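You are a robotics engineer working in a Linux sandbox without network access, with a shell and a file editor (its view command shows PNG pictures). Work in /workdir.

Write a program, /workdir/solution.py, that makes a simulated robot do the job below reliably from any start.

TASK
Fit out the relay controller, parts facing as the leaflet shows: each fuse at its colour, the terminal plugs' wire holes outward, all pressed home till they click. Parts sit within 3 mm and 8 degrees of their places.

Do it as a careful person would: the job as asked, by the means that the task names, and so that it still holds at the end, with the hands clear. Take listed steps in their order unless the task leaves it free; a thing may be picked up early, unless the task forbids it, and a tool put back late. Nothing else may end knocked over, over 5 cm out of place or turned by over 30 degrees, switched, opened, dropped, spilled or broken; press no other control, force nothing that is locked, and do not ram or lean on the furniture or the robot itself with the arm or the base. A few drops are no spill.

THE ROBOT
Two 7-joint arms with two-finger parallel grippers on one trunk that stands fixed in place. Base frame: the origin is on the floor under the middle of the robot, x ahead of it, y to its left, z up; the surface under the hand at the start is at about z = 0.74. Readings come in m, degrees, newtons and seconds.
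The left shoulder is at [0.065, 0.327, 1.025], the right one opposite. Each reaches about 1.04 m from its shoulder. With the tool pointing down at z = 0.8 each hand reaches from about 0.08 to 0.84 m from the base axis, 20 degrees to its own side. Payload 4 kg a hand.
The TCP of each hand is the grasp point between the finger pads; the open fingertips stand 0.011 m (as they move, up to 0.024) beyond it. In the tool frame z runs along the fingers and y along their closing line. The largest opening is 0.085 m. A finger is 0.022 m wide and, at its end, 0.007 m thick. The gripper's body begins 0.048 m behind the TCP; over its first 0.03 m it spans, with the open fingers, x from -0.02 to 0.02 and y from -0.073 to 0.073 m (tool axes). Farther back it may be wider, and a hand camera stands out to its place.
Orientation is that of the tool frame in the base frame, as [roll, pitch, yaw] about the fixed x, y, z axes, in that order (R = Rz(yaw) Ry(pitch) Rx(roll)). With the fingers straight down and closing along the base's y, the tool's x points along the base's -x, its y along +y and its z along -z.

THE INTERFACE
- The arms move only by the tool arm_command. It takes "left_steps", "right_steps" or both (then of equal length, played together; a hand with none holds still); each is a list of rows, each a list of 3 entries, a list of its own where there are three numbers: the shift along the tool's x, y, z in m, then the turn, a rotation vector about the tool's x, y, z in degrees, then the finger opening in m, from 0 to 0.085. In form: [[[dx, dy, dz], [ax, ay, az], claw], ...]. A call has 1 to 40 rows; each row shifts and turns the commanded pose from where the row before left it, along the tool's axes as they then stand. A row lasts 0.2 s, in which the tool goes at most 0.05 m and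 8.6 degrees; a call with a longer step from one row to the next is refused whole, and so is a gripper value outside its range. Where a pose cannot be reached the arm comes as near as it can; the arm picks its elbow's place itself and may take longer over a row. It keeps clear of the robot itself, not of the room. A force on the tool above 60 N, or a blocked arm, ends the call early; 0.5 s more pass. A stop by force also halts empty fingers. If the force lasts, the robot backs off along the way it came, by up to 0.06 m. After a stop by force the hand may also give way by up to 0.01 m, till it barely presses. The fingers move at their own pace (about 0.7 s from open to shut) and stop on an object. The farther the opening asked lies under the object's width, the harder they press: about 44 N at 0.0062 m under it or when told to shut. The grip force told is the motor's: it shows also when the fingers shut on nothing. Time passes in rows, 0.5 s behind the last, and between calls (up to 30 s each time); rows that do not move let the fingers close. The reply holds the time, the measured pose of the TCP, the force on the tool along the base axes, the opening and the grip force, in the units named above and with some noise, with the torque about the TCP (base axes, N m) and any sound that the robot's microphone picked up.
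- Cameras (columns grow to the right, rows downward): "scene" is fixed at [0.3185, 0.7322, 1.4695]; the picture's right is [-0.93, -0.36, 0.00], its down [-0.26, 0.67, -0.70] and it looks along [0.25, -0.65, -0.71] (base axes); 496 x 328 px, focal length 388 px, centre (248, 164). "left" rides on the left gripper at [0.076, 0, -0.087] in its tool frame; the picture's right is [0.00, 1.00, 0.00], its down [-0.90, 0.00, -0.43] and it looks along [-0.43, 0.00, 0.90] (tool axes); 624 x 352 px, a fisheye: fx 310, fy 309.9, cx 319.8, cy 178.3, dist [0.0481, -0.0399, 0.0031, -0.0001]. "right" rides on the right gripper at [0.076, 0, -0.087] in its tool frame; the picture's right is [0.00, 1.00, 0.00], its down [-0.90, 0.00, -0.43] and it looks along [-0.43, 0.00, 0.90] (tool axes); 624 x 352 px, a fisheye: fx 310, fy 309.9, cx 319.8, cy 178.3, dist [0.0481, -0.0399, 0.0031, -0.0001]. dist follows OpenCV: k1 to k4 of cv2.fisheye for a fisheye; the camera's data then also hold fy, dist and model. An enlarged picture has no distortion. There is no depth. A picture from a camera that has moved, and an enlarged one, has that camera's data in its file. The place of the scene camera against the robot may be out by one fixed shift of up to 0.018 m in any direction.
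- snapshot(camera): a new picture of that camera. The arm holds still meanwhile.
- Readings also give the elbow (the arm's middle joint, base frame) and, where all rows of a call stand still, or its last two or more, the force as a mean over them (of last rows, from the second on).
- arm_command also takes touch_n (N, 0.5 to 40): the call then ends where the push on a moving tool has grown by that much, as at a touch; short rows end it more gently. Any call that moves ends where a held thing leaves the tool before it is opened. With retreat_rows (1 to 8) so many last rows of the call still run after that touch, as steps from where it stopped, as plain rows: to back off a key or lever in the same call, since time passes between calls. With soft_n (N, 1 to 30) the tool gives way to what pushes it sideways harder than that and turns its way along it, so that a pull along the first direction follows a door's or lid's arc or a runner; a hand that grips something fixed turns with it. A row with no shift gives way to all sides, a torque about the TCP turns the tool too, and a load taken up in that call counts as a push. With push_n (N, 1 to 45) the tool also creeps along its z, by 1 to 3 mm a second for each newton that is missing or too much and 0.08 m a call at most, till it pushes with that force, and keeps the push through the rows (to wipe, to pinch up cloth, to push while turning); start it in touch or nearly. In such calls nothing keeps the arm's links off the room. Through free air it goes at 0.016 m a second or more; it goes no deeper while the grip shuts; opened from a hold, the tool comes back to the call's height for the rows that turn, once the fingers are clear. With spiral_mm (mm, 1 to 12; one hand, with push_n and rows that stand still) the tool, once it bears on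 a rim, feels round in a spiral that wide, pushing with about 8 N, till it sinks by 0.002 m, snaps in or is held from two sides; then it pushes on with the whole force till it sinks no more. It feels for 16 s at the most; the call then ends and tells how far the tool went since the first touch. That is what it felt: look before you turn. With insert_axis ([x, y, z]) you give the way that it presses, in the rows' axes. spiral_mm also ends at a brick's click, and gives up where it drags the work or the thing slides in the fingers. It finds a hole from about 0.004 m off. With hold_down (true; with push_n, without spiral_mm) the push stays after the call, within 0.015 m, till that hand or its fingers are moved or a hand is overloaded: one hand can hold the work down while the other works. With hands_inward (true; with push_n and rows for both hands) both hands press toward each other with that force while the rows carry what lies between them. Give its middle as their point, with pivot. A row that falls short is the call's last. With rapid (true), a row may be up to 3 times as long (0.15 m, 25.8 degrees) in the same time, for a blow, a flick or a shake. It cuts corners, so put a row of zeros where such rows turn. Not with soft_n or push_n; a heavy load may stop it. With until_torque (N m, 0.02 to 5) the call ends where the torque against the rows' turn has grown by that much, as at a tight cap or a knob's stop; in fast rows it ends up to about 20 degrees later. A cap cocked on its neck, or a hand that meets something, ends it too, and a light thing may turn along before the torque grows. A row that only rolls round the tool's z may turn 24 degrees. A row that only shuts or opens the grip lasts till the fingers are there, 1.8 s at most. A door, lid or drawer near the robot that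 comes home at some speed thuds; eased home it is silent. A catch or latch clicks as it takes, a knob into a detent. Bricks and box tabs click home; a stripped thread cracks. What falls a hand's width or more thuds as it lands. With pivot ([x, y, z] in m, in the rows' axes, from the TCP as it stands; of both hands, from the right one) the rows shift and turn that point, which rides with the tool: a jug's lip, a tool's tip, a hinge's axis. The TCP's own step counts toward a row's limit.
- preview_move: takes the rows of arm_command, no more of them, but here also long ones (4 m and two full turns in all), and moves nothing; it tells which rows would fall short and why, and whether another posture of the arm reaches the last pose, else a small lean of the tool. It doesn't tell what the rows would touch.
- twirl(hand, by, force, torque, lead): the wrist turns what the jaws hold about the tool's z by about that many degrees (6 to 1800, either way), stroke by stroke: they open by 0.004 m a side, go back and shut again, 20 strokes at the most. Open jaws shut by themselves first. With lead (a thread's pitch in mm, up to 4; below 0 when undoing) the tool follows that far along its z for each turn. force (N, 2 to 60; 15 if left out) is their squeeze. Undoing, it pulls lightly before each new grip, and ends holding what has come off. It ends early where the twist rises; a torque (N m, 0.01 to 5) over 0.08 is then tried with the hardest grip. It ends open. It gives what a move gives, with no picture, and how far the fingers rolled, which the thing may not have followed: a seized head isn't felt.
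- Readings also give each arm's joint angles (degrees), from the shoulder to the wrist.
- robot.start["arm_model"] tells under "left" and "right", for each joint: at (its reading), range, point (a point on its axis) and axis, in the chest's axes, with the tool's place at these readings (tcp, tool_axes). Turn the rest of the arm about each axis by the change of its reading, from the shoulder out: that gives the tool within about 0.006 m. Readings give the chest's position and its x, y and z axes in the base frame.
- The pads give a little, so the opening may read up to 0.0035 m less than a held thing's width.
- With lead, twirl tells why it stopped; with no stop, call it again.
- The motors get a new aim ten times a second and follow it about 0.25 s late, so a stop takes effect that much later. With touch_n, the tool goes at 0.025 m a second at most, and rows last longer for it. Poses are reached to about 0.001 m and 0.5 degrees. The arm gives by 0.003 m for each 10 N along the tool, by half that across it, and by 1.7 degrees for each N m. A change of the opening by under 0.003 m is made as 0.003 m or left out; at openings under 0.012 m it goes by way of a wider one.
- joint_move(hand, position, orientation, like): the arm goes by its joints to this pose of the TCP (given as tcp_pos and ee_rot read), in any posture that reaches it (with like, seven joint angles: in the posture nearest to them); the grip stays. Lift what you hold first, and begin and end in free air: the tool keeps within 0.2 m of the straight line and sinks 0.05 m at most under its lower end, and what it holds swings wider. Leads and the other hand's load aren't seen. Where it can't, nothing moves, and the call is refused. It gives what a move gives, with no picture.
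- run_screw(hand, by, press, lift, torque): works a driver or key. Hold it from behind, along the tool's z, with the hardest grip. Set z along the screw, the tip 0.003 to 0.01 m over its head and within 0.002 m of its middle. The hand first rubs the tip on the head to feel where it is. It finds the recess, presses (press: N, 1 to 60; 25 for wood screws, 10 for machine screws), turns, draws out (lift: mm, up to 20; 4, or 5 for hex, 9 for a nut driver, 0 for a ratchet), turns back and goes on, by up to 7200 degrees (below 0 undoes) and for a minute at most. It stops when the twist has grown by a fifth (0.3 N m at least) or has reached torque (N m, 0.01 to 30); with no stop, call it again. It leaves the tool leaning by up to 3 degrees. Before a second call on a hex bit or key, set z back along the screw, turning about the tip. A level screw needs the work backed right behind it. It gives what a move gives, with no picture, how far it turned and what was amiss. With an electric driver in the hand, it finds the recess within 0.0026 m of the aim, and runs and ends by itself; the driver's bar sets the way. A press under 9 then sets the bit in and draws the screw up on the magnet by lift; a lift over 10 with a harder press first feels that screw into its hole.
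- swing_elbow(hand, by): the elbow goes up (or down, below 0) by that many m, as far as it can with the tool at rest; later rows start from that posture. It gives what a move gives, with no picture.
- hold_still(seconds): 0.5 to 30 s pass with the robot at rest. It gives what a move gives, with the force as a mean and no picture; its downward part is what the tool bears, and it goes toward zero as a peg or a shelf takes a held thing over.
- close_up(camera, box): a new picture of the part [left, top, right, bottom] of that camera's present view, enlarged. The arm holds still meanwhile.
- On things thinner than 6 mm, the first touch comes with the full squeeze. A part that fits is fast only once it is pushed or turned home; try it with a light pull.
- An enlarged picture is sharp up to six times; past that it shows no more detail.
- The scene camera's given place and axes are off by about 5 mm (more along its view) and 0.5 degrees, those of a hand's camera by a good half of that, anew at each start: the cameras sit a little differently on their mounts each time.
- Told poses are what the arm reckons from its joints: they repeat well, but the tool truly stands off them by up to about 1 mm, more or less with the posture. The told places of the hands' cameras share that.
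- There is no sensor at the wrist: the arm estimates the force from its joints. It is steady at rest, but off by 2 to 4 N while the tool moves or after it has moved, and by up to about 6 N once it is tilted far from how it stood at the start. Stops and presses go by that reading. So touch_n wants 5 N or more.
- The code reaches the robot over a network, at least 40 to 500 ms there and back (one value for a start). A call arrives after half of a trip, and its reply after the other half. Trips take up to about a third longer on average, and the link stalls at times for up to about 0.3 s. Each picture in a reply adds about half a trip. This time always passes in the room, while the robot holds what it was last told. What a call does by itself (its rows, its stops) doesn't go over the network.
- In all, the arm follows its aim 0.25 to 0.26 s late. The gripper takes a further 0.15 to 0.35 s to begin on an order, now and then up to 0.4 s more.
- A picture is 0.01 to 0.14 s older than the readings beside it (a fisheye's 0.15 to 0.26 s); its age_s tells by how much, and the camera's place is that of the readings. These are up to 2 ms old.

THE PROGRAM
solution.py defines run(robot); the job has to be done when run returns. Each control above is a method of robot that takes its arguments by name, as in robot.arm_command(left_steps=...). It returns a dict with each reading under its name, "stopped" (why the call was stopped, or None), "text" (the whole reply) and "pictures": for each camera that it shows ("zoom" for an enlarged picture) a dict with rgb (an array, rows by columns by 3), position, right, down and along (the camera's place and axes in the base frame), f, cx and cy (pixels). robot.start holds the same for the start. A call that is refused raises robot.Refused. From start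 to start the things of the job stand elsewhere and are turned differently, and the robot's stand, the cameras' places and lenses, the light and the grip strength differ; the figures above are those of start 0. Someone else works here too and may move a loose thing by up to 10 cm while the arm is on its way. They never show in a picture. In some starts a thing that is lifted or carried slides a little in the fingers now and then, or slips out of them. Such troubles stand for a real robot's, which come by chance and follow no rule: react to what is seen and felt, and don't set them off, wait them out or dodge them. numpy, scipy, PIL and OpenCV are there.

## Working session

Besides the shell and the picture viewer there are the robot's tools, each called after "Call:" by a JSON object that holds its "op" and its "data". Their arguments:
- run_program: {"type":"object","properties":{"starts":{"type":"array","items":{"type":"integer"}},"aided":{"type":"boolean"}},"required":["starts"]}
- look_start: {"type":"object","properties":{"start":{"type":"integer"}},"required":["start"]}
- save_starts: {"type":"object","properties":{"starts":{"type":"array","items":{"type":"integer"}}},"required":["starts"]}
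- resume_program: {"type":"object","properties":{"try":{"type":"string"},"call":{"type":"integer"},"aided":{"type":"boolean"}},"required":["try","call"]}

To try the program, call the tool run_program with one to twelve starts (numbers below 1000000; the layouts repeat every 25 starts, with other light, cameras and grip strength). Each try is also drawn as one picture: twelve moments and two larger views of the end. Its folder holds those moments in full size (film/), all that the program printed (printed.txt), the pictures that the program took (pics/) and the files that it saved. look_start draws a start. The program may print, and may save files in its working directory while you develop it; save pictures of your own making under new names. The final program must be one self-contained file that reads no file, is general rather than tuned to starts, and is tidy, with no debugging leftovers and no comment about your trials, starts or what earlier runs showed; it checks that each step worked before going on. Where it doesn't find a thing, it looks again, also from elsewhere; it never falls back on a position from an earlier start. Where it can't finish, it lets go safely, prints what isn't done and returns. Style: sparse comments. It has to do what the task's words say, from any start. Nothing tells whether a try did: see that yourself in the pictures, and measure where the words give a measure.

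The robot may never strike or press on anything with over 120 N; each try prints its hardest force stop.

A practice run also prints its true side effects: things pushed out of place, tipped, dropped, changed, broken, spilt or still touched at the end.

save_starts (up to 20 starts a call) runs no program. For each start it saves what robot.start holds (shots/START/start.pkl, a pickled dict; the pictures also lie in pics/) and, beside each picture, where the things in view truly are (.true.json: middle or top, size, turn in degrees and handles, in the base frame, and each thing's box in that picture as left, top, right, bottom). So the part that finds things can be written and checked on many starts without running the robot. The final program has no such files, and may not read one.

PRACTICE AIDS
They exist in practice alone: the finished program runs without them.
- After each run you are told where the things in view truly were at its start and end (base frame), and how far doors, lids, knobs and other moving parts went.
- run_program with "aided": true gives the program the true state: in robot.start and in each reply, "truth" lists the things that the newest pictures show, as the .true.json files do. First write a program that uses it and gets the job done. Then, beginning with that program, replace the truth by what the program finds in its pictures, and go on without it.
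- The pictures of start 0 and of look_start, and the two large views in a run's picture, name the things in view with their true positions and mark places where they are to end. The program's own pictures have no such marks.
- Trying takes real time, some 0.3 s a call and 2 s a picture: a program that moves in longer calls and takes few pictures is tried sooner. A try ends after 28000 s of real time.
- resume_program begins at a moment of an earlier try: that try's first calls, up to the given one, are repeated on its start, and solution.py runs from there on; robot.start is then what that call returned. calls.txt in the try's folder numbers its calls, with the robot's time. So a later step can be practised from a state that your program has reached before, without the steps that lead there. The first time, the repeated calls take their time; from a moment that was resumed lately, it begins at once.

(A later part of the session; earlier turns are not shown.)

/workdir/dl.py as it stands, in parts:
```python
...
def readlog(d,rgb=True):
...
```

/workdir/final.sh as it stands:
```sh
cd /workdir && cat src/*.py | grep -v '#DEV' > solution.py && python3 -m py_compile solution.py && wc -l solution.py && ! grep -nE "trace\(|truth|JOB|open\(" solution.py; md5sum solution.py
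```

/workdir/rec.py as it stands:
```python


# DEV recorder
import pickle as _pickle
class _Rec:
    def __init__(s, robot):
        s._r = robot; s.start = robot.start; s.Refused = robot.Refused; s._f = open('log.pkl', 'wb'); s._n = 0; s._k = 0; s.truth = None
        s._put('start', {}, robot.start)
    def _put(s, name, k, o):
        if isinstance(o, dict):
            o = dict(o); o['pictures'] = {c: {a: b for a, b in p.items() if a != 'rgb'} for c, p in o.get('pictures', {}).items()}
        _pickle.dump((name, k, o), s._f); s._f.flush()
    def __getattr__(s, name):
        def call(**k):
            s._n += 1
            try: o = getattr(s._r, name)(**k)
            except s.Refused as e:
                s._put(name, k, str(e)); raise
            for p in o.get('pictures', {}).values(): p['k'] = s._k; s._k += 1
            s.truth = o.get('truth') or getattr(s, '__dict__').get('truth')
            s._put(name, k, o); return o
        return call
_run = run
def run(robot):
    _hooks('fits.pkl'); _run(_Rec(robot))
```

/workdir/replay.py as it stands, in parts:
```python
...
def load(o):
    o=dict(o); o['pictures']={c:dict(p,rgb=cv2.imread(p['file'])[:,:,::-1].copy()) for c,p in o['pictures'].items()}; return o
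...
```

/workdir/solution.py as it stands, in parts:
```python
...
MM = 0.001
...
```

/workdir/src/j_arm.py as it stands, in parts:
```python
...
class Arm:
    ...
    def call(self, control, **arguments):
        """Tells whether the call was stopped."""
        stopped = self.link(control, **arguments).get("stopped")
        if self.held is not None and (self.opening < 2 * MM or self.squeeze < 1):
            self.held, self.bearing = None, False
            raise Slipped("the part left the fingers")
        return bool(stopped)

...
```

```bash
cd /workdir && ls; ls tries 2>/dev/null | tail -12; cat t48.py | head -30
```

```text
__pycache__
a.txt
ab.sh
b.txt
board_fit.pkl
board_fit2.pkl
board_fit3.pkl
board_fit4.pkl
body.py
calib.pkl
cat.py
colours.pkl
dev2.py
devlib.py
dl.py
fin.py
final.sh
fit_board.py
fit_board2.py
fit_board3.py
fit_board4.py
fit_fing.py
fit_parts.py
fit_racks.py
fitm.py
found_a.pkl
found_b.pkl
furn_a.pkl
furn_b.pkl
gs.py
hooks.py
hs.py
jm.pkl
lg.py
lst.py
mk.sh
mont.py
old_vision.py
ortho.py
parts_fit.pkl
pics
pk.py
rec.py
replay.py
runs
sh.py
shots
sm.sh
solution.py
src
src_v1
src_v2
src_v3
src_v4
st0.pkl
st0.py
start0
t1.py
t10.py
t11.py
t12.py
t13.py
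t14.py
t15.py
t16.py
t17.py
t18.py
t2.py
t20.py
t21.py
t22.py
t23.py
t24.py
t25.py
t26.py
t27.py
t28.py
t29.py
t3.py
t30.py
t31.py
t32.py
t33.py
t34.py
t35.py
t36.py
t37.py
t38.py
t39.py
t4.py
t40.py
t41.py
t42.py
t43.py
t44.py
t45.py
t46.py
t47.py
t48.py
t49.py
t5.py
t50.py
t51.py
t52.py
t53.py
t54.py
t55.py
t56.py
t57.py
t58.py
t59.py
t6.py
t60.py
t7.py
t8.py
t9.py
t_kin.py
t_kin2.py
t_orth.py
tidy1.py
tr.sh
v
x1.py
x10.py
x11.py
x12.py
x2.py
x3.py
x4.py
x5.py
x6.py
x7.py
x8.py
x9.py
xb.py
xj.sh
xm.sh
xr.py
exec(open('/workdir/dl.py').read())
run,a,b=sys.argv[1],float(sys.argv[2]),float(sys.argv[3])
for name,kw,o in readlog('runs/'+run,False):
    if isinstance(o,dict) and 'left_tcp_pos' in o and a<=o['time']<=b:
        h=kw.get('hand') or ('left' if 'left_steps' in kw else 'right' if 'right_steps' in kw else None)
        if h: print(o['time'],name,len(kw.get(h+'_steps',[])),{k:v for k,v in kw.items() if k in('touch_n',)},np.array(o[h+'_tcp_pos'])*1000,o[h+'_force'],o[h+'_gripper_width'],o[h+'_finger_force'],str(o.get('stopped'))[:70])
```

```bash
cd /workdir && cat dl.py | head -40; ls runs | tail -32 | tr '\n' ' '; cat x12.py; ls runs/049_start63
```

```text
import glob,pickle,sys,json,time,os
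def source(*names):
    for f in names: exec(compile(open(f'/workdir/src/{f}.py').read(),f,'exec'),globals())
source(*sorted(os.path.basename(f)[:-3] for f in glob.glob('/workdir/src/*.py')))
np.set_printoptions(precision=2,suppress=True,linewidth=170)
def readlog(d,rgb=True):
    f=open(d+'/log.pkl','rb'); L=[]
    while True:
        try: L.append(pickle.load(f))
        except EOFError: break
    files=[x for x in sorted(glob.glob(d+'/pics/*.png'),key=lambda x:int(os.path.basename(x).split('_')[0])) if not os.path.basename(x).startswith('000')]
    k=0
    for i,(name,kw,o) in enumerate(L):
        if not isinstance(o,dict): continue
        for c,p in o['pictures'].items():
            if i==0: p['file']=f'{d}/pics/000_{c}.png'
            else: p['file']=files[k] if k<len(files) else None; k+=1
            if rgb and p['file'] and os.path.exists(p['file']): p['rgb']=cv2.imread(p['file'])[:,:,::-1].copy()
    return L
def tcp(o,h): return pose(Rotation.from_euler('xyz',o[h+'_ee_rot'],degrees=True).as_matrix(),o[h+'_tcp_pos'])
def survey(s):
    L=readlog(glob.glob(f'/workdir/runs/01[12]_start{s}')[0]); own={'left':[],'right':[]}; tiles=[]; snaps=[]; last=None
    for name,kw,o in L:
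        if not isinstance(o,dict): print('refused',s,name,o); continue
        if 'left_tcp_pos' in o: last=o
        if name in('close_up','snapshot'):
            p=list(o['pictures'].values())[0]; h=kw['camera']; p.update(hand=h,tool=tcp(last,h),w=last[h+'_gripper_width'])
            (snaps if name=='snapshot' else own[h] if kw['box'][1]==130 else tiles).append(p)
    truth=json.load(open(f'/workdir/shots/{s%25}/pics/000_scene.true.json'))['things']
    return dict(own=own,tiles=tiles,snaps=snaps,truth=truth,start=L[0][2])
def sheet(ims,out,cols=3,s=1.0):
    ims=[cv2.resize(i,None,fx=s,fy=s,interpolation=cv2.INTER_AREA) for i in ims]
    h=max(i.shape[0] for i in ims); w=max(i.shape[1] for i in ims)
    M=np.zeros((h*-(-len(ims)//cols),w*cols,3),np.uint8)
    for k,i in enumerate(ims): M[k//cols*h:k//cols*h+i.shape[0],k%cols*w:k%cols*w+i.shape[1]]=i if i.ndim==3 else i[...,None]
    cv2.imwrite(out,M[:,:,::-1])
def label(im,t,at=(4,16),col=(255,255,0),s=0.55):
    im=np.ascontiguousarray(im); cv2.putText(im,str(t),(int(at[0]),int(at[1])),0,s,col,1,cv2.LINE_AA); return im
def views(s,D=None):
    D=D or survey(s); C=pickle.load(open('/workdir/calib.pkl','rb')); V=[]
044_start115 044_start116 044_start123 044_start124 045_start110 045_start114 045_start119 045_start124 045_start134 046_start149 046_start150 046_start151 046_start152 046_start157 046_start159 047_start153 047_start154 047_start156 047_start162 047_start165 047_start171 047_start173 047_start182 048_start23 048_start28 048_start3 048_start32 049_start60 049_start61 049_start62 049_start63 050_start10 

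def run(robot):
    global JOB
    JOB=job=Job(robot); link=job.link; arm=job.use(job.arms[1]); s=arm.side
    def show(w,T0):
        r=link('close_up',camera=s,box=[200,100,440,340]); t=[t for t in r.get('truth',[]) if 'control m' in t['name'] or 'relay c' in t['name']]
        print(w,round(link.readings['time']),((arm.pose[:3,3]-T0[:3,3])/MM).round(1),link.readings[s+'_force'],[(x['centre'],x['yaw'],x['tilt']) for x in t if 'purple' in x['name']])
    arm.grip(0); tip=fingertip(0)
    R=downward(12,20); A=pose(R,vec(0.660,-0.016,0.764)-tip*R[:,2]+0.004*EZ)
    arm.go(shifted(A,0.08*EZ),[A]); arm.slide(shifted(A,0.012*EZ)); show('over',A)
    arm.line(shifted(A,-0.01*EZ),step=1.5*MM,touch_n=6); T0=arm.pose; show('touch',A)
    for f in (10,20,30,36):
        arm.bear(f,T0); show(f,T0)
    for k in range(3):
        arm.call('hold_still',seconds=10); show('held',T0)
    arm.relax(); arm.line(shifted(T0,0.05*EZ)); show('off',T0)
    job.withdraw()
calls.txt
film
film.png
fits.pkl
log.pkl
pics
printed.txt
solution.py
trace.txt
```

```bash
cd /workdir && grep -h "left the tool" runs/04[5-9]*/calls.txt | head -20; head -5 runs/049_start63/calls.txt | cut -c1-200
```

```text
1 4.1 s joint_move
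2 6.1 s joint_move
3 7.6 s arm_command
4 8.7 s hold_still
5 8.9 s close_up
```

```bash
cd /workdir && cat > t61.py <<'E'
exec(open('/workdir/dl.py').read())
for d in sorted(glob.glob('runs/04[2-9]*')):
    if not os.path.exists(d+'/log.pkl'): continue
    L=[x for x in readlog(d,False) if isinstance(x[2],dict) and 'left_tcp_pos' in x[2]]
    for i,(name,kw,o) in enumerate(L):
        if 'left the tool' in str(o.get('stopped')):
            h=kw.get('hand') or ('left' if 'left_steps' in kw else 'right')
            if o[h+'_gripper_width']>=0.002 and o[h+'_finger_force']>=1:
                n=L[i+1][2]
                print(d[5:],o['time'],name,round(o[h+'_tcp_pos'][2],3),o[h+'_gripper_width'],o[h+'_finger_force'],'prev',L[i-1][2][h+'_gripper_width'],L[i-1][2][h+'_finger_force'],'next',L[i+1][0],n[h+'_gripper_width'],n[h+'_finger_force'])
E
python3 t61.py 2>&1 | tail -30
```

```text
045_start119 3574.3 joint_move 0.85 0.0348 1.9 prev 0.05 24.7 next arm_command 0.0 19.9
045_start119 4705.1 joint_move 0.88 0.0124 1.5 prev 0.04 24.9 next joint_move 0.0 20.1
048_start32 1436.5 arm_command 0.853 0.022 1.8 prev 0.05 34.8 next arm_command 0.0 28.4
049_start63 868.1 joint_move 0.86 0.0063 1.8 prev 0.0477 1.4 next joint_move 0.0 20.6
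```

```bash
cd /workdir && python3 - <<'E'
p='src/j_arm.py'; s=open(p).read()
s=s.replace('''(self.opening < 2 * MM or self.squeeze < 1):''','''(self.opening < 2 * MM or self.squeeze < 1 or "left the tool" in str(stopped)):''')
open(p,'w').write(s)
E
bash final.sh; awk 'length>125' solution.py | wc -l; sed -n 1,420p solution.py
```

```text
2227 solution.py
59:    return float(np.degrees(np.arccos(np.clip((np.trace(R) - 1) / 2, -1, 1))))
f779398518a0981855dd5bf663023271  solution.py
0
"""Fits fuses, terminal plugs, modules, knob and relays to the relay controller."""
from collections import Counter, namedtuple
from contextlib import suppress
from functools import cache, cached_property
from itertools import islice, product

import cv2
import numpy as np
from scipy import ndimage
from scipy.optimize import linear_sum_assignment
from scipy.spatial import ConvexHull, KDTree
from scipy.spatial.transform import Rotation

MM = 0.001
HANDS = ("left", "right")
EX, EY, EZ = np.eye(3)
TABLE = 0.74

# Each stuff's colour, how much its brightness varies and how glossy it is.
PALETTE = {
    "mat": ((130, 155, 168), 0.3, 0.0), "grey": ((140, 139, 135), 0.3, 0.0), "black": ((36, 36, 36), 0.5, 0.1),
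    "paper": ((200, 192, 175), 0.2, 0.0), "metal": ((175, 175, 172), 0.5, 0.5), "laminate": ((32, 96, 50), 0.3, 0.4),
    "red": ((160, 42, 36), 0.45, 0.2), "blue": ((45, 78, 150), 0.5, 0.15), "yellow": ((205, 170, 35), 0.45, 0.2),
    "green": ((55, 150, 72), 0.35, 0.2), "orange": ((200, 102, 28), 0.35, 0.2), "purple": ((88, 42, 128), 0.35, 0.2),
    "olive": ((135, 150, 90), 0.3, 0.5), "brass": ((105, 88, 42), 0.45, 0.3),
}
STUFFS = list(PALETTE)
LAMINATE, GREEN, OLIVE = map(STUFFS.index, ("laminate", "green", "olive"))


def vec(*v):
    return np.array(v, float)


def unit(v):
    return v / (np.linalg.norm(v, axis=-1, keepdims=True) + 1e-12)


def level(v):
    return unit(v * (EX + EY))


def rot(axis, degrees):
    x, y, z = unit(np.asarray(axis, float))
    k = np.array([[0, -z, y], [z, 0, -x], [-y, x, 0]])
    a = np.radians(degrees)[..., None, None]
    return np.eye(3) + np.sin(a) * k + (1 - np.cos(a)) * (k @ k)


def rotvec(R):
    return Rotation.from_matrix(R).as_rotvec()


def from_rotvec(v):
    return rot(v, np.degrees(np.linalg.norm(v)))


def angle(R):
    return float(np.degrees(np.arccos(np.clip((np.trace(R) - 1) / 2, -1, 1))))


def wrap(degrees):
    return (degrees + 180) % 360 - 180


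def heading(v):
    return float(np.degrees(np.arctan2(v[1], v[0])))


def pose(R=None, p=(0, 0, 0)):
    T = np.eye(4)
    if R is not None:
        T[:3, :3] = R
    T[:3, 3] = p
    return T


def inv(T):
    return pose(T[:3, :3].T, -T[:3, :3].T @ T[:3, 3])


def apply(T, points):
    return np.asarray(points) @ T[:3, :3].T + T[:3, 3]


def shifted(T, by):
    return pose(T[:3, :3], T[:3, 3] + by)


def gap(A, B):
    """Distance and angle between two poses."""
    return float(np.linalg.norm(A[:3, 3] - B[:3, 3])), angle(A[:3, :3].T @ B[:3, :3])


def close(A, B, distance, degrees):
    return bool(np.less(gap(A, B), (distance, degrees)).all())


def blend(A, B, share):
    turn = from_rotvec(share * rotvec(A[:3, :3].T @ B[:3, :3]))
    return pose(A[:3, :3] @ turn, A[:3, 3] + share * (B[:3, 3] - A[:3, 3]))


def toward(a, b):
    """The smallest turn that takes direction a to direction b."""
    axis = np.cross(a, b)
    if np.linalg.norm(axis) < 1e-6:
        axis = np.cross(a, np.eye(3)[np.abs(a).argmin()])
    return rot(axis, np.degrees(np.arccos(np.clip(unit(a) @ unit(b), -1, 1))))


def downward(yaw=0.0, lean=0.0, roll=0.0):
    """Tool axes, fingers down; at yaw 0 the camera is on the robot's side and lean points the fingers ahead."""
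    return rot(EZ, yaw) @ rot(EY, -lean) @ rot(EX, roll) @ np.diag([-1.0, 1.0, -1.0])


# ---------------------------------------------------------------- arm kinematics

class Kinematics:
    def __init__(self, model, chest):
        self.limits = np.array(model["range"], float)
        self.axes = np.array([unit(np.array(a)) for a in model["axis"]]) @ chest[:3, :3].T
        self.points = apply(chest, model["point"])
        self.tool = chest @ pose(np.array(model["tool_axes"]).T, model["tcp"])
        self.tool, self.points, self.axes = self.chain(-np.array(model["at"]))
        self.tool[:3, :3] = Rotation.from_matrix(self.tool[:3, :3]).as_matrix()
        self.signs = np.sign(self.axes.sum(1))
        z = self.points[:, 2]
        self.shoulder = vec(*self.points[0, :2], z[1])
        self.upper, self.fore, self.hand = z[3] - z[1], z[5] - z[3], self.tool[2, 3] - z[5]
        self.side = np.sign(self.shoulder[1])
        self.posts = apply(chest, [(-0.1, 0, 0), (0.06, -0.33 * self.side, 0)])[:, :2]

    def chain(self, q):
        """Tool pose, joint places and joint axes, for one posture or many."""
        R, t = np.eye(3), np.zeros(3)
        points, axes = np.empty((2, *q.shape, 3))
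        for i in range(7):
            points[..., i, :], axes[..., i, :] = R @ self.points[i] + t, R @ self.axes[i]
            R = R @ rot(self.axes[i], q[..., i])
            t = points[..., i, :] - R @ self.points[i]
        T = np.zeros((*q.shape[:-1], 4, 4))
        T[..., :3, :3], T[..., :3, 3], T[..., 3, 3] = R, t, 1
        return T @ self.tool, points, axes

    def jacobian(self, q):
        T, points, axes = self.chain(q)
        return T, np.concatenate([np.cross(axes, T[..., None, :3, 3] - points), 0.3 * axes], -1).swapaxes(-1, -2)

    def refine(self, T, q):
        q = np.array(q, float)
        for _ in range(14):
            now, J = self.jacobian(q)
            error = np.r_[T[:3, 3] - now[:3, 3], 0.3 * rotvec(T[:3, :3] @ now[:3, :3].T)]
            if np.abs(error).max() < 5e-5:
                return q
            step = np.degrees(J.T @ np.linalg.solve(J @ J.T + 1e-5 * np.eye(6), error))
            q += step * min(1.0, 20 / np.abs(step).max())
        return None

    def strain(self, q):
        """Cost of standing near a joint's end or near a singular posture."""
        q = np.atleast_2d(q)
        room = np.minimum(q - self.limits[:, 0], self.limits[:, 1] - q)
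        cost = (np.maximum(0, 1 - room / vec(30, 20, 30, 22, 30, 18, 25)) ** 2).sum(1) * 6
        cost += 3 * np.maximum(0, 1 - np.abs(q[:, 5]) / 25) ** 2 + 2 * np.maximum(0, 1 - np.abs(q[:, 1]) / 18) ** 2
        return np.where(room.min(1) < 4, np.inf, cost)

    def leeway(self, points):
        """Room between points of the arm and the trunk or the other arm's shoulder."""
        return np.linalg.norm(points[..., None, :2] - self.posts, axis=-1).min(-1) - 0.13

    def rough(self, T):
        """Elbow-up postures of an arm without link offsets, with their costs."""
        reach = T[:3, 3] - self.hand * T[:3, 2] - self.shoulder
        d = np.linalg.norm(reach)
        if not 0.2 < d < self.upper + self.fore - 0.003:
            return np.zeros((0, 7)), np.zeros(0)
        ahead = reach / d
        up = unit(EZ - ahead * ahead[2])
        swivel = np.radians(np.arange(-30, 71, 10.0))
        along = (self.upper ** 2 - self.fore ** 2 + d * d) / (2 * d)
        out = np.outer(np.cos(swivel), up) + np.outer(np.sin(swivel), self.side * np.cross(up, ahead))
        elbow = along * ahead + np.sqrt(max(self.upper ** 2 - along ** 2, 0)) * out

        def aim(v):
            a = np.stack([np.arctan2(v[:, 1], v[:, 0]), np.arctan2(np.hypot(v[:, 0], v[:, 1]), v[:, 2])], 1)
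            return a, Rotation.from_euler("ZY", a).as_matrix()
        a12, R2 = aim(elbow)
        a34, R4 = aim(np.einsum("nji,nj->ni", R2, reach - elbow))
        M = np.transpose(R2 @ R4, (0, 2, 1)) @ T[:3, :3] @ self.tool[:3, :3].T
        a56, R6 = aim(M[:, :, 2])
        M = np.transpose(R6, (0, 2, 1)) @ M
        q = np.degrees(np.hstack([a12, a34, a56, np.arctan2(M[:, 1, :1], M[:, 0, :1])]))
        flipped = q * vec(1, 1, 1, 1, 1, -1, 1) + vec(0, 0, 0, 0, 180, 0, 180)
        q = wrap(np.vstack([q, flipped]) * self.signs)
        leeway = self.leeway(self.shoulder + np.linspace(elbow, reach, 4)).min(0)
        cost = np.where(leeway > 0, 6 * np.maximum(0, 1 - leeway / 0.05) ** 2, np.inf)
        cost += ((np.degrees(swivel) - 15) / 35) ** 2 + np.maximum(0, 0.10 - elbow[:, 2]) * 30
        return q, self.strain(q) + np.tile(cost, 2) + (q[:, 4] / 130) ** 2

    def cost(self, T):
        costs = self.rough(T)[1]
        return float(costs.min()) if len(costs) else np.inf

    def solve(self, T, near=None, then=()):
        """A comfortable posture at T from which the poses in 'then' can be followed."""
        q, cost = self.rough(T)
        if near is not None and len(q):
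            cost = cost + (np.abs(q - near) / 200).sum(1) + 1.5 * (q[:, 5] * near[5] < 0)
        best = (np.inf, None)
        for i in np.argsort(cost)[:6]:
            if cost[i] > best[0] or not np.isfinite(cost[i]):
                break
            exact = last = self.refine(T, q[i])
            total, before = cost[i], T
            for goal in (T, *then):
                steps = 1 + int(max(np.array(gap(before, goal)) / (0.08, 25)))
                for k in range(steps):
                    last = None if last is None else self.refine(blend(before, goal, (k + 1) / steps), last)
                total += np.inf if last is None else 0.5 * self.strain(last)[0]
                before = goal
            if total < best[0]:
                best = (total, exact)
        return best[1]



# ---------------------------------------------------------------- shapes

def block(stuff, size, z, at=(0, 0), bevel=0.0):
    """A box, or with one number for its size an upright cylinder, in mm; without thickness it is a mark."""
    half = np.broadcast_to(size, 2) / 2
    return stuff, MM * np.array([[*(at - half), z[0]], [*(at + half), z[-1]]]), np.isscalar(size), bevel * MM


def slabs(origins, directions, boxes):
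    """Where each ray enters and leaves each box, axis by axis."""
    slope = 1 / np.where(np.abs(directions) < 1e-9, 1e-9, directions)[:, None]
    origins = np.broadcast_to(origins, directions.shape)[:, None]
    a, b = (boxes[:, 0] - origins) * slope, (boxes[:, 1] - origins) * slope
    return np.minimum(a, b), np.maximum(a, b)


def hidden(points, eye, screens):
    """Which points lie behind the screens, each a pose with its boxes."""
    out = np.zeros(len(points), bool)
    for T, boxes in screens:
        local = apply(inv(T), points)
        enter, leave = slabs(local, apply(inv(T), eye) - local, boxes)
        out |= (np.maximum(enter.max(2), 0) < np.minimum(leave.min(2), 1)).any(1)
    return out


def corners(boxes):
    pick = np.array([[i, j, k] for i in (0, 1) for j in (0, 1) for k in (0, 1)])
    return boxes[:, pick, np.arange(3)]


def spaced(lo, hi, step):
    return np.linspace(lo, hi, 1 + int(np.ceil((hi - lo) / step - 1e-6)))


def grid(*axes):
    return np.stack(np.meshgrid(*axes, indexing="ij"), -1)


def box_skin(box, step):
    """Points all over a box, with their normals."""
    points, normals = [], []
    for k in range(3):
        for side in (0, 1):
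            face = grid(*(box[side, i:i + 1] if i == k else spaced(*box[:, i], step) for i in range(3))).reshape(-1, 3)
            points.append(face)
            normals.append(np.tile(np.eye(3)[k] * (2 * side - 1), (len(face), 1)))
    return np.vstack(points), np.vstack(normals)


class Shape:
    """Blocks, with points along their edges; pockets are where parts stand in it, in mm."""

    def __init__(self, blocks, spacing=1.0, pockets=()):
        self.pockets = MM * np.array(pockets)
        stuffs, self.boxes, self.round, bevels = (np.array(c) for c in zip(*blocks))
        self.stuffs = np.array([STUFFS.index(s) for s in stuffs])
        self.solid = (self.boxes[:, 1] > self.boxes[:, 0]).all(1)
        self.lo, self.hi = self.boxes[:, 0].min(0), self.boxes[:, 1].max(0)
        self.middle, self.reach = (self.lo + self.hi) / 2, np.linalg.norm(self.hi - self.lo) / 2
        sizes = self.boxes[:, 1] - self.boxes[:, 0]
        trim = np.minimum(0.1 * MM + 0.45 * bevels[:, None], sizes / 3) + 0.15 * sizes * np.outer(self.round, EX + EY)
        self.cores = (self.boxes + np.stack([trim, -trim], 1))[self.solid]
        lines = []
        for box, is_round, bevel in zip(self.boxes, self.round, bevels):
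            lines += (self.cylinder_lines if is_round else self.box_lines)(box.mean(0), (box[1] - box[0]) / 2, bevel)
        start, end, n1, n2, bevel, flank = (np.array(c) for c in zip(*lines))
        lengths = np.linalg.norm(end - start, axis=1)
        counts = np.maximum(1, lengths / (spacing * MM)).astype(int)
        line = np.repeat(np.arange(len(counts)), counts)
        share = np.concatenate([(np.arange(n) + 0.75) / (n + 0.5) for n in counts])[:, None]
        points, directions = start[line] + share * (end - start)[line], ((end - start) / lengths[:, None])[line]
        self.edges = points, directions, n1[line], n2[line], bevel[line], flank[line]
        self.skins = {}

    def box_lines(self, centre, half, bevel):
        lines, half = [], half - bevel
        face = (half == 0) * np.sign(centre - self.boxes[0].mean(0))
        for k in np.flatnonzero(half):
            d, a, b = np.roll(np.eye(3), -k, 0)
            for n1, n2 in ((a, b), (-a, -b)) + (() if face.any() else ((a, -b), (-a, b))):
                mid = centre + half * (n1 + n2)
                lines.append((mid - half * d, mid + half * d, *((face, face) if face.any() else (n1, n2)), bevel, 0))
        return lines

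    def cylinder_lines(self, centre, half, bevel):
        lines = [(centre - half * EZ, centre + half * EZ, EX, EX, half[0], s) for s in (1, -1) if half[2]]
        for a in np.linspace(0, 2 * np.pi, int(np.clip(half[0] * 5000, 8, 48)), endpoint=False):
            out = vec(np.cos(a), np.sin(a), 0)
            for up in (EZ, -EZ) if half[2] else (EZ * np.sign(centre - self.boxes[0].mean(0)),):
                mid, along = centre + (half - bevel) * (out + up), np.cross(EZ, out) * 0.2 * MM
                lines.append((mid - along, mid + along, out if half[2] else up, up, bevel, 0))
        return lines

    def outline(self, eye):
        """The edge points that face the eye, their directions, and which are mere creases."""
        p, d, n1, n2, bevel, flank = self.edges
        sight = unit(eye - p)
        c1, c2 = (sight * n1).sum(1), (sight * n2).sum(1)
        across = unit(np.cross(d, sight))
        across *= np.where(flank != 0, flank, np.sign((across * (n1 + n2)).sum(1)))[:, None]
        crease = (np.minimum(c1, c2) > 0) & (flank == 0)
        p = p + bevel[:, None] * np.where(crease[:, None], (n1 + n2) * 0.7071, across)
        facing = (flank != 0) | np.where(crease, np.minimum(c1, c2) > 0.12, np.maximum(c1, c2) > 0.02)
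        i = np.flatnonzero(facing & (np.abs((d * sight).sum(1)) < 0.97))
        i = i[~hidden(p[i], eye, [(np.eye(4), self.cores)])]
        return p[i], d[i], crease[i] & (n1 != n2).any(1)[i]

    def cast(self, origins, directions):
        """How far each ray goes, which stuff it meets (-1 for none), and to which axis the face there is square."""
        boxes = self.boxes + np.outer(~self.solid, (-2e-5, 2e-5))[:, :, None]
        enter, leave = slabs(origins, directions, boxes)
        for i in np.flatnonzero(self.round):
            o, d = (origins - boxes[i].mean(0))[..., :2], directions[:, :2]
            a, b = (d * d).sum(1) + 1e-12, (o * d).sum(1)
            root = b * b - a * ((o * o).sum(-1) - (np.ptp(boxes[i, :, 0]) / 2) ** 2)
            half = np.where(root > 0, np.sqrt(np.abs(root)), -1.0)
            enter[:, i, :2], leave[:, i, :2] = ((-b - half) / a)[:, None], ((half - b) / a)[:, None]
        way = np.where(enter.max(2) < leave.min(2), enter.max(2), np.inf)
        first = np.arange(len(way)), way.argmin(1)
        return way[first], np.where(np.isfinite(way[first]), self.stuffs[first[1]], -1), enter[first].argmax(1)

    def skin(self, step):
        """Points all over the outside, their normals and their stuffs."""
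        if step not in self.skins:
            pieces = []
            for i in np.flatnonzero(self.solid):
                box = self.boxes[i]
                p, n = box_skin(box, step)
                if self.round[i]:
                    out = (p - box.mean(0)) * (EX + EY)
                    p = p - out + unit(out) * np.abs(out).max(1, keepdims=True)
                    n = np.where(n[:, 2:] == 0, unit(out), n)
                outside = self.depth(p + n * 1e-4, self.cores - vec(1, -1)[:, None] * 1e-4) <= 0
                pieces.append((p[outside], n[outside], np.full(outside.sum(), self.stuffs[i])))
            self.skins[step] = [np.concatenate(c) for c in zip(*pieces)]
        return self.skins[step]

    def depth(self, points, boxes=None, sole=0.0):
        """How deep the points lie in a block, counted from its sides or top; below 0 outside."""
        boxes = self.boxes[self.solid] if boxes is None else boxes
        over = points[:, None] - boxes[:, 0]
        over[..., 2] = np.where(over[..., 2] > -sole, np.inf, over[..., 2])
        return np.minimum(over, boxes[:, 1] - points[:, None]).min(2).max(1)


# ---------------------------------------------------------------- the parts and the furniture

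class Kind:
    """A sort of part; its origin is where it rests on its socket, z up.

    A slim one does not stand by itself and is held firmly only by its faces; a keyed one tells its way round by a long side.
    """

    def __init__(self, blocks, turns=(0,), spacing=0.7, slim=False, keyed=False, handles=()):
        self.shape, self.turns = Shape(blocks, spacing), [pose(rot(EZ, a)) for a in turns]
        self.slim, self.keyed, self.handles = slim, keyed, handles
        self.closings = [*(rot(EZ, a)[:, 0] for a in range(0, 180, 30 if self.shape.round[0] else 90)), EZ]
        self.stuffs = np.unique(self.shape.stuffs)
        self.telling = [self.shape.stuffs[0], *self.stuffs[self.stuffs == OLIVE]]
        self.cell = self.shape.reach / 9
        self.entry = -self.shape.lo[2] or 10.5 * MM

    @cached_property
    def hull(self):
        points = self.shape.skin(2.5 * MM)[0]
        return points[ConvexHull(points).vertices]

    @cached_property
    def rests(self):
        """The part's directions that can point up while it lies still."""
        boxes = self.shape.boxes
        centre = np.average(boxes.mean(1), 0, np.prod(boxes[:, 1] - boxes[:, 0], 1))
        ups = [EZ]
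        for up in -ConvexHull(self.hull).equations[:, :3]:
            heights = self.hull @ up
            feet = ((self.hull - centre) @ toward(EZ, up))[heights < heights.min() + 0.2 * MM, :2]
            stands = ConvexHull(feet, qhull_options="QJ").equations[:, 2].max() < -0.3 * MM
            if stands and (np.array(ups) @ up).max() < 0.999:
                ups.append(up)
        return np.array(ups)

    @cached_property
    def templates(self):
        """Lines of sight all round, and for each the share of every stuff in a grid of cells."""
        k = np.arange(240) + 0.5
        z, a = 1 - k / 120, k * 2.39996
        sights = np.stack([np.sqrt(1 - z * z) * np.cos(a), np.sqrt(1 - z * z) * np.sin(a), z], 1)
        frames = np.array([toward(EZ, s) for s in sights])
        steps = (np.arange(38) - 18.5) * self.cell / 2
        rays = grid(steps, steps, [-0.1]).reshape(-1, 3)
        met = np.array([self.shape.cast(self.shape.middle + rays @ F.T, np.tile(F[:, 2], (len(rays), 1)))[1]
```

```bash
cd /workdir && python3 - <<'E'
import json
for s in (10,14,19):
    T=json.load(open(f'shots/{s}/pics/000_scene.true.json'))['things']
    print(s)
    for t in T:
        if any(w in t['name'] for w in ('module','relay c','leaflet','board')) :
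            print('  ',{k:v for k,v in t.items() if k not in('box','handles')})
E
sed -n 1,128p src/d_things.py | tail -75; ls runs/050_start10/film runs/050_start10/pics; cat runs/050_start10/printed.txt
```

```text
10
   {'name': 'blue display module', 'centre': [0.431, -0.341, 0.749], 'size': [0.048, 0.03, 0.019], 'yaw': 129.0, 'tilt': 0, 'foot_top_z': [0.74, 0.759]}
   {'name': 'purple control module', 'centre': [0.641, -0.02, 0.754], 'size': [0.05, 0.028, 0.019], 'yaw': -168.0, 'tilt': 1, 'foot_top_z': [0.744, 0.764]}
   {'name': 'red radio module', 'centre': [0.635, -0.45, 0.754], 'size': [0.03, 0.028, 0.029], 'yaw': 76.0, 'tilt': 0, 'foot_top_z': [0.74, 0.769]}
14
   {'name': 'blue display module', 'centre': [0.46, -0.152, 0.749], 'size': [0.048, 0.03, 0.019], 'yaw': 24.0, 'tilt': 0, 'foot_top_z': [0.74, 0.759]}
   {'name': 'purple control module', 'centre': [0.803, -0.332, 0.749], 'size': [0.05, 0.028, 0.019], 'yaw': 40.0, 'tilt': 0, 'foot_top_z': [0.74, 0.759]}
   {'name': 'red radio module', 'centre': [0.619, -0.055, 0.759], 'size': [0.03, 0.028, 0.029], 'yaw': -88.0, 'tilt': 0, 'foot_top_z': [0.745, 0.774]}
19
   {'name': 'blue display module', 'centre': [0.453, -0.349, 0.749], 'size': [0.048, 0.03, 0.019], 'yaw': -130.0, 'tilt': 0, 'foot_top_z': [0.74, 0.759]}
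   {'name': 'purple control module', 'centre': [0.663, -0.429, 0.749], 'size': [0.05, 0.028, 0.019], 'yaw': -116.0, 'tilt': 0, 'foot_top_z': [0.74, 0.759]}
   {'name': 'red radio module', 'centre': [0.639, -0.082, 0.759], 'size': [0.03, 0.028, 0.029], 'yaw': -115.0, 'tilt': 0, 'foot_top_z': [0.745, 0.774]}
    def area(self):
        return self.templates[1].sum(1).mean() * self.cell ** 2

    def unrest(self, T):
        """How unlikely the part is to lie that way on a bare table: high, or on its head."""
        def height(up):
            return self.shape.middle @ up - (self.hull @ up).min()
        return 15 * (height(T[2, :3]) - min(map(height, self.rests))) + 0.08 * (T[2, 2] < -0.5)

    def apart(self, A, B):
        """Distance and angle between two poses, alike turns of the part not counted."""
        return (np.linalg.norm(apply(A, self.shape.middle) - apply(B, self.shape.middle)),
                min(gap(A @ S, B)[1] for S in self.turns))


def module(colour, size, *blocks):
    return Kind([block(colour, size, (0, 1.6), bevel=0.2), block("black", (20, 8), (-9, 0)), *blocks],
                handles=[2 + i for i, (_, box, *_) in enumerate(blocks) if np.ptp(box[:, 2]) > 5 * MM])


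FUSE_COLOURS = ("red", "blue", "yellow", "green")
WIRES = (-7.5, -2.5, 2.5, 7.5)
PARTS = {f"{c} fuse": Kind([block(c, (18.4, 4.9), (0, 10.3), bevel=0.4), block(c, (19.1, 5.8), (10.3, 12.4), bevel=0.4),
                            *(block("metal", (5.3, 0.9), (-6.5, 0), (x, 0)) for x in (-4.7, 4.7))], (0, 180), 0.5, slim=True)
         for c in FUSE_COLOURS}
PARTS["plug"] = Kind([block("green", (21.1, 12.5), (0, 14), bevel=0.5), block("green", (19, 7), (-8, 0), bevel=0.4),
                      *(block("metal", 3.6, (14,), (x, 0.4)) for x in WIRES),
                      *(block("black", (3.6, 0), (2.6, 8.2), (x, -6.25)) for x in WIRES)], spacing=0.6, keyed=True)
PARTS["display module"] = module("blue", (48, 30), block("black", (44, 20), (1.6, 9.5), (0, -3), 0.3),
                                 block("olive", (39, 15), (9.5,), (0, -3)),
                                 block("metal", (22, 3), (1.6, 5.4), (0, 11), 0.3))
PARTS["control module"] = module("purple", (50, 28), block("metal", (20.2, 20.2), (1.6, 9.4), (-13, 0), 0.3),
                                 block("black", (14, 12), (1.6, 2.8), (12, 0)))
PARTS["radio module"] = module("red", (30, 28), block("metal", (18.2, 20.2), (1.6, 9.6), (-3, 0), 0.3),
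                               block("orange", 5, (1.6, 20), (11, 9), 0.3))
PARTS["knob"] = Kind([block("metal", 19, (0, 11), bevel=0.2), block("metal", 18, (11, 15.7), bevel=1),
                      block("metal", 13, (15.7,)), block("black", 6.5, (0,))], range(0, 360, 15))
PARTS["relay"] = Kind([block("orange", (21, 27), (3, 31), bevel=1), block("black", (21, 26.7), (0, 3), bevel=0.3),
                       *(block("brass", (4.9, 1.3), (-9, 0), (x, y)) for x in (-5.2, 5.2) for y in (-7, 7))], (0, 180))

# The board's origin is the middle of its top; its plugs' side is -y.
COLUMNS = (-98, -57, -16, 25)
MODULE_PLACES = {"display module": (86, 46), "control module": (86, -2), "radio module": (68, -50)}
BOARD_HEIGHT = 12.6 * MM


def places(colours):
    """Name and seat on the board of every part, in the leaflet's order."""
    return [*((f"{c} fuse", (x, -10, 8.5)) for c, x in zip(colours, COLUMNS)), *(("plug", (x, -54, 10)) for x in COLUMNS),
            *((name, (*at, 10)) for name, at in MODULE_PLACES.items()), ("knob", (108, -50, 9)),
            *(("relay", (x, 38, 11)) for x in COLUMNS)]


def board_shape(labels):
    return Shape([
        block("laminate", (249.6, 149.6), (-1.6, 0)), block("grey", (283, 160), (-12.6, -9.6)),
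        *(block("black", (25, 31), (0, 11), (x, 38), 0.5) for x in COLUMNS),
        *(block("black", (24, 10), (0, 8.5), (x, -10), 0.5) for x in COLUMNS),
        *(block(colour, (22.4, 7.3), (0,), (x, -23)) for colour, x in zip(labels, COLUMNS)),
        *(block("green", (25.6, 13.5), (0, 10), (x, -54), 0.3) for x in COLUMNS),
        *(block("laminate", (20.7, 8.8), (10,), (x, -54)) for x in COLUMNS),
        *(block("black", (26.4, 14.5), (0, 10), at, 0.3) for at in MODULE_PLACES.values()),
        block("metal", (13, 13), (0, 5.8), (108, -50)), block("metal", 6, (5.8, 19.5), (108, -50))],
        2, [seat for _, seat in places(labels)])


BOARD = board_shape(["paper"] * 4)
RACKS = [Shape([block("grey", (196, width), (0, height), bevel=0.3),
                *(block("black", pocket, (height,), (x, 0)) for x in row)], 2, [(x, 0, height) for x in row])
         for width, height, pocket, row in (
             (29, 11.5, (15.8, 2), (-72, -24, 24, 72)), (33, 13, (20.8, 8.8), (-72, -24, 24, 72)),
             (42.5, 14.5, (17.2, 16), (-72, -24, 24, 72)), (48.6, 13.5, (21.7, 9.9), (-67, 6, 71)))]
LEAFLET = Shape([block("paper", (420, 297), (-2, 0), (0, 148.5))], 4)
LEAFLET_FOOT = Shape([block("paper", (420, 195), (0, 1), (0, 97.5))], 4)
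LEAFLET_SLOPE = pose(rot(EX, 60))
runs/050_start10/film:
00_0s.png
01_6s.png
02_14s.png
03_14s.png
04_20s.png
05_33s.png
06_44s.png
07_55s.png
08_61s.png
09_61s.png
10_67s.png
11_67s.png

runs/050_start10/pics:
000_left.json
000_left.png
000_right.json
000_right.png
000_scene.json
000_scene.png
006_zoom.json
006_zoom.png
009_zoom.json
009_zoom.png
011_zoom.json
011_zoom.png
013_zoom.json
013_zoom.png
016_zoom.json
016_zoom.png
018_zoom.json
018_zoom.png
021_zoom.json
021_zoom.png
024_zoom.json
024_zoom.png
027_zoom.json
027_zoom.png
030_zoom.json
030_zoom.png
over 10 [-0.5  0.2 11.4] [0.8, 0.3, 1.1] [([0.641, -0.02, 0.754], -168.0, 1)]
touch 14 [-0.3  0.2 -2.3] [-0.7, 0.3, -0.5] [([0.641, -0.02, 0.754], -168.0, 2)]
10 16 [ 0.1  0.  -0.1] [-1.0, -0.2, 6.4] [([0.641, -0.02, 0.754], -168.0, 2)]
20 18 [-0.1 -0.1 -0.1] [0.6, 0.9, 11.8] [([0.641, -0.02, 0.754], -168.0, 2)]
30 20 [-0.3 -0.2 -0.2] [0.6, 0.5, 17.1] [([0.641, -0.02, 0.754], -168.0, 2)]
36 22 [-0.4 -0.2 -0.2] [0.3, 0.4, 20.8] [([0.641, -0.02, 0.754], -168.0, 2)]
held 33 [-0.4 -0.2 -0.2] [0.4, 0.5, 20.8] [([0.641, -0.02, 0.754], -168.0, 2)]
held 44 [-0.4 -0.2 -0.2] [0.4, 0.5, 20.7] [([0.641, -0.02, 0.754], -168.0, 2)]
held 55 [-0.4 -0.2 -0.2] [0.2, 0.4, 20.8] [([0.641, -0.02, 0.754], -168.0, 2)]
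off 59 [-0.2 -0.5 50.1] [0.1, 0.8, -1.8] [([0.641, -0.02, 0.754], -168.0, 1)]
```

```bash
cd /workdir && python3 - <<'E'
import json
for s in (10,14,19):
    T=json.load(open(f'shots/{s}/pics/000_scene.true.json'))['things']
    print(s, sorted(set(t['name'] for t in T if 'fuse' not in t['name'] and 'relay' not in t['name'] and 'plug' not in t['name'])))
    for t in T:
        if t['size'][0]>0.15: print('  ',{k:v for k,v in t.items() if k not in('box','handles')})
E
ls x*.py | tr '\n' ' '; ls -d runs/*_start10 runs/*_start14 runs/*_start19 runs/*_start35 runs/*_start39 runs/*_start44 2>/dev/null | tr '\n' ' '; cat xj.sh
```

```text
10 ['blue display module', 'purple control module', 'red radio module', 'white knob']
14 ['blue display module', 'purple control module', 'red radio module', 'white knob']
19 ['blue display module', 'purple control module', 'red radio module', 'white knob']
x1.py x10.py x11.py x12.py x2.py x3.py x4.py x5.py x6.py x7.py x8.py x9.py xb.py xr.py runs/007_start10 runs/007_start14 runs/007_start19 runs/011_start35 runs/012_start39 runs/012_start44 runs/021_start10 runs/022_start10 runs/023_start10 runs/027_start19 runs/028_start19 runs/029_start19 runs/030_start10 runs/031_start10 runs/050_start10 cd /workdir && cat src/*.py $1 hooks.py rec.py > solution.py && python3 -m py_compile solution.py
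```

View /workdir/runs/050_start10/pics/006_zoom.png

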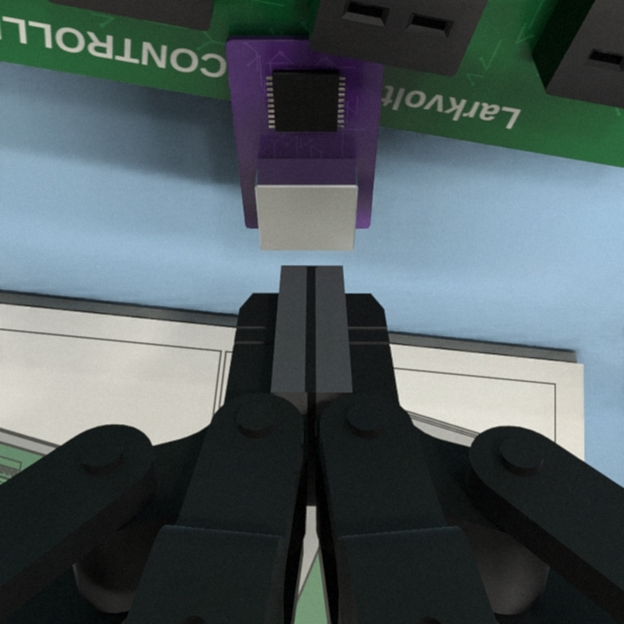

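```bash
cd /workdir && for r in 021_start10 022_start10 023_start10 027_start19 028_start19 029_start19 030_start10 031_start10; do echo == $r; head -c 1300 runs/$r/printed.txt | cut -c1-190; done
```

```text
== 021_start10
Not fitted: red fuse, control module
== 022_start10
('+x', 10, False) [0.1 0.1 0. ] [-0.4, 1.5, 1.3] 28.0 ([0.641, -0.02, 0.754], -168.0, 1)
('+x', 20, False) [0.2 0.1 0.1] [0.2, 3.8, 0.4] 28.0 ([0.641, -0.02, 0.754], -168.0, 1)
('+y', 10, False) [0.2 0.1 0. ] [-0.5, -0.8, 1.2] 28.0 ([0.641, -0.02, 0.754], -168.0, 1)
('+y', 20, False) [ 0.3  0.4 -0.1] [-5.6, -13.7, 3.9] 28.0 ([0.641, -0.02, 0.754], -168.0, 1)
('-y', 10, False) [ 0.2  0.3 -0.1] [-0.5, -0.5, 0.5] 28.0 ([0.641, -0.02, 0.754], -167.0, 1)
('-y', 20, False) [ 0.  -0.1 -0.1] [3.7, 15.5, -0.4] 28.0 ([0.641, -0.02, 0.754], -167.0, 1)
('up', 10, False) [-0.1 -0.1 -0.1] [1.0, 3.0, 0.1] 28.0 ([0.641, -0.02, 0.754], -168.0, 1)
('up', 20, False) [ 0.  -0.2 -0.1] [-1.1, 2.1, 0.4] 28.0 ([0.641, -0.02, 0.754], -168.0, 1)
up32 [ 0.1 -0.1  0.1] [0.3, 2.2, 0.2] 28.0 ([0.641, -0.02, 0.754], -168.0, 1)
== 023_start10
('z', 6) [-0.4 -0.2 -0.1] [ 0.4 -0.1  3.4] [-0.5, 2.5, -0.1] [-0.29, 0.16, 1.41] 29.1 ([0.641, -0.02, 0.754], -168.0, 1)
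('z', -6) [ 0.6 -0.1  0. ] [-0.   0.  -3.2] [-1.2, 1.3, 0.0] [0.16, 0.11, -1.51] 29.1 ([0.641, -0.02, 0.754], -168.0, 1)
('x', 5) [ 1.2 -1.5  0.7] [4.3 0.6 0.1] [3.0, 2.7, -0.7] [-0.82, -0.17, -0.11] 28.0 ([0.641, -0.02, 0.754], -168.0, 1)
('x', -5) [ 0.7  1.6 -0.1] [-3.8  0.4 -0.1] [2.6, 0.3, 0.6] [0.42, -0.21, 0.3] 28.0 ([0.641, -0.02, 0.754], -168.0, 1)
('y', 10) [-2.4 -0.3 -0.8] [-0.3  9.9 -0.1] [3.7, 1.5, -0.4] [-0.08, 0.08, -0.09] 28.0 ([0.641, -0.02, 0.754], -168.0, 1)
('y', -10) [3.8 0.9 1. ] [ 0.2 -9.3  0. ] [1.0, 1.8, 3.3] [-0.42, -0.61, 0.07] 28.0 ([0.641, -0.02, 0.754], -168.0, 1)
back [0.6 0.1 0.2] [ 0.1 -0.3  0.2] [5.5, 1.7, 0.3] [0.0, 0.39, 0.02] 28.0 ([0.641, -0.02, 0.754], -168.0, 1)
('up', 0.02) [0.6 0.  0.3] [ 0.2 -0.4  0.1] [12.9, 7.1, -16.8] [-0.02, -0.27, -0.09] 28.0 ([0.641, -0.02, 0.754], -168.0, 1)
('up', 0.03) [0.7 0.  0.4] [ 0.1 -0.7  0.2] [19.1, 10.6, -20.4] [0.29, -0.4, -0.07] 28.0 ([0.641, -0.02, 0.754], -168.0, 1)
== 027_start19
Traceback (most recent call last):
  File "solution.py", line 2011, in run
    names=job.missing; job.missing=lambda: ['radio module']; job.update(views)
                                                             ~~~~~~~~~~^^^^^^^
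  File "solution.py", line 1613, in update
    for name, T in found: trace("   found", name, apply(T, PARTS[name].shape.middle), truth(name, T))  #DEV
                                                                                      ~~~~~^^^^^^^^^
  File "solution.py", line 1505, in truth
    things = [t for t in getattr(JOB.link.robot, "truth", None) or [] if all(w in t["name"] for w in name.split()) and "holder" not in t["name"]]  #DEV
                         ^^^^^^^^^^^^^^^^^^^^^^^^^^^^^^^^^^^^^^^^^^^^
TypeError: 'function' object is not iterable
== 028_start19
gripped [0. 0. 0.] [-1.3, 1.2, 0.5] 5.1 ([0.639, -0.082, 0.759], -116.0, 0) None
10 [-0.1  0.1  0. ] [-3.5, 0.5, -10.5] 5.1 ([0.639, -0.082, 0.759], -116.0, 0) None
20 [0.1 0.1 0.1] [-4.4, -0.1, -14.8] 5.1 ([0.639, -0.082, 0.759], -116.0, 0) None
30 [0.  0.2 0.1] [-4.9, 0.5, -14.8] 5.1 ([0.639, -0.082, 0.759], -116.0, 0) None
40 [0.2 0.3 0.2] [-6.3, -0.4, -14.0] 5.1 ([0.639, -0.082, 0.759], -116.0, 0) None
50 [0.4 0.3 0.3] [-4.1, 0.0, 0.2] 5.1 ([0.639, -0.082, 0.759], -116.0, 0) stopped in row 4 (right hand): the arm was blocked; the commanded pose is now the measured one
58 [0.5 0.4 0.6] [-4.0, -0.4, -0.4] 5.1 ([0.639, -0.082, 0.759], -116.0, 0) stopped in row 16 (right hand): the arm was blocked; the commanded pose is now the measured one
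held [0.8 0.4 0.7] [-4.1, -0.5, -0.5] 5.1 ([0.639, -0.082, 0.759], -116.0, 0) None
== 029_start19
('pull', 20, {}) [ 0.5 -0.5 20.1] [-0.2, 0.5, -0.4] [-0.09, 0.06, -0.09] 0.0 23.3 stopped in row 13 (right hand): the held thing left the tool; the commanded pose is now th ([0.639, -0.082, 
    time: 60.0 left_tcp_pos: [0.3002, 0.4698, 1.0201] left_ee_rot: [180.0, -0.1, 179.9] left_force: [-1.4, -1.9, 2.5] left_mean force: [-0.84, -1.92, 2.0] left_ft_torque: [0.31, -0.26, -0.06
('pull', 30, {}) [  0.7  -0.3 100.8] [0.2, 1.5, -0.7] [-0.37, 0.11, -0.07] 0.0 22.3 None ([0.639, -0.082, 0.759], -116.0, 0)
    time: 64.8 left_tcp_pos: [0.3002, 0.4698, 1.0201] left_ee_rot: [180.0, -0.1, 179.9] left_force: [-1.2, -1.8, 2.3] left_mean force: [-1.21, -1.87, 2.43] left_ft_torque: [0.29, -0.25, -0.0
('pull', 45, {}) [  1.2  -0.4 181.2] [-1.3, 0.5, -1.4] [-0.13, -0.22, -0.13] 0.0 22.2 None ([0.639, -0.082, 0.759], -116.0, 0)
    time: 69.5 left_tcp_pos: [0.3002, 0.4698, 1.0201] left_ee_rot: [180.0, -0.1, 179.9] left_force: [-1.2, -1.8, 2.5] left_mean force: [-1.26, -1.87, 2.41] left_ft_torque: [0.3, -0.24, -0.07
back [-0.5 -0.4  8.4] [-7.2, -2.7, 15.2] [-0.41, 0.06, -0.28] 0.0 17.7 None ([0.639, -0.082, 0.759], -116.0, 0)
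jerk [-0.1  0.2 49.4] [0.8, 1.4, -1.1] [-0.3, 0.18, -0.22] 0.0 22.5 None ([0.639, -0.082, 0.759], -116.0, 0)
bac
== 030_start10
load [0.5 0.1 0. ] [ 0.3 -0.3  3.5] [-5.5, 1.0, 1.0] [-0.16, 0.12, 1.28] 29.1 ([0.641, -0.02, 0.754], -168.0, 1)
0 [ 1.4 -1.4  0. ] [-0.1 -0.2  5.5] [-5.8, -1.7, 3.3] [0.37, 0.08, 0.17] 28.5 ([0.641, -0.021, 0.754], -172.0, 2)
1 [ 1.4 -1.8 -1. ] [-0.  -0.2  5.8] [-4.1, -0.7, 2.5] [0.12, 0.2, -0.24] 28.0 ([0.641, -0.021, 0.754], -173.0, 2)
2 [ 1.5 -1.9 -1.4] [-0.  -0.2  5.9] [-4.0, 2.2, -1.0] [-0.28, 0.01, -0.03] 28.0 ([0.642, -0.021, 0.754], -173.0, 2)
3 [ 1.7 -1.9 -1.5] [-0.  -0.2  5.9] [-4.1, 1.2, 0.7] [-0.59, 0.03, 0.2] 28.0 ([0.642, -0.021, 0.754], -173.0, 2)
side [ 3.9 -1.5 -1.3] [-0.3 -4.2  5.6] [-34.5, 2.4, 11.0] [-0.13, 0.38, 0.01] 28.0 ([0.642, -0.021, 0.754], -173.0, 2)
up [ 5.  -1.6 -0.9] [-0.4 -6.4  5.8] [-1.3, 3.4, 0.3] [-0.37, -0.21, 0.2] 28.0 ([0.642, -0.021, 0.754], -174.0, 2)
== 031_start10
side 125 [2.5 0.7 0. ] [-0.3 -4.8 -0.5] [-33.3, 1.4, 11.6] 28.0 ([0.641, -0.02, 0.754], -168.0, 2)
0 156 [ 5.3  1.  -1. ] [-0.2 -5.5 -0.4] [-33.6, 2.4, 11.0] 28.0 ([0.642, -0.02, 0.754], -168.0, 2)
1 187 [ 7.9  1.2 -2.3] [-0.1 -5.2 -0.3] [-33.0, 1.5, 9.8] 28.0 ([0.643, -0.02, 0.753], -168.0, 4)
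2 218 [23.5  4.2 -9.4] [ 0.1 -3.8 -0.4] [-32.7, 1.4, 0.2] 27.5 ([0.644, -0.02, 0.753], -168.0, 5)
3 250 [50.9 -0.4  0.2] [0. 0. 0.] [-0.1, 0.3, 0.1] 0.0 ([0.644, -0.02, 0.752], -168.0, 1)
4 281 [50.9 -0.4  0.2] [0. 0. 0.] [-0.2, 0.2, -0.1] 0.0 ([0.644, -0.02, 0.752], -168.0, 1)
5 312 [50.9 -0.4  0.2] [0. 0. 0.] [-0.1, 0.2, -0.2] 0.0 ([0.644, -0.02, 0.752], -168.0, 1)
6 343 [50.9 -0.4  0.3] [0. 0. 0.] [-0.1, 0.4, 0.0] 0.0 ([0.644, -0.02, 0.752], -168.0, 1)
7 374 [50.9 -0.4  0.2] [0. 0. 0.] [-0.1, 0.3, 0.0] 0.0 ([0.644, -0.02, 0.752], -168.0, 1)
```

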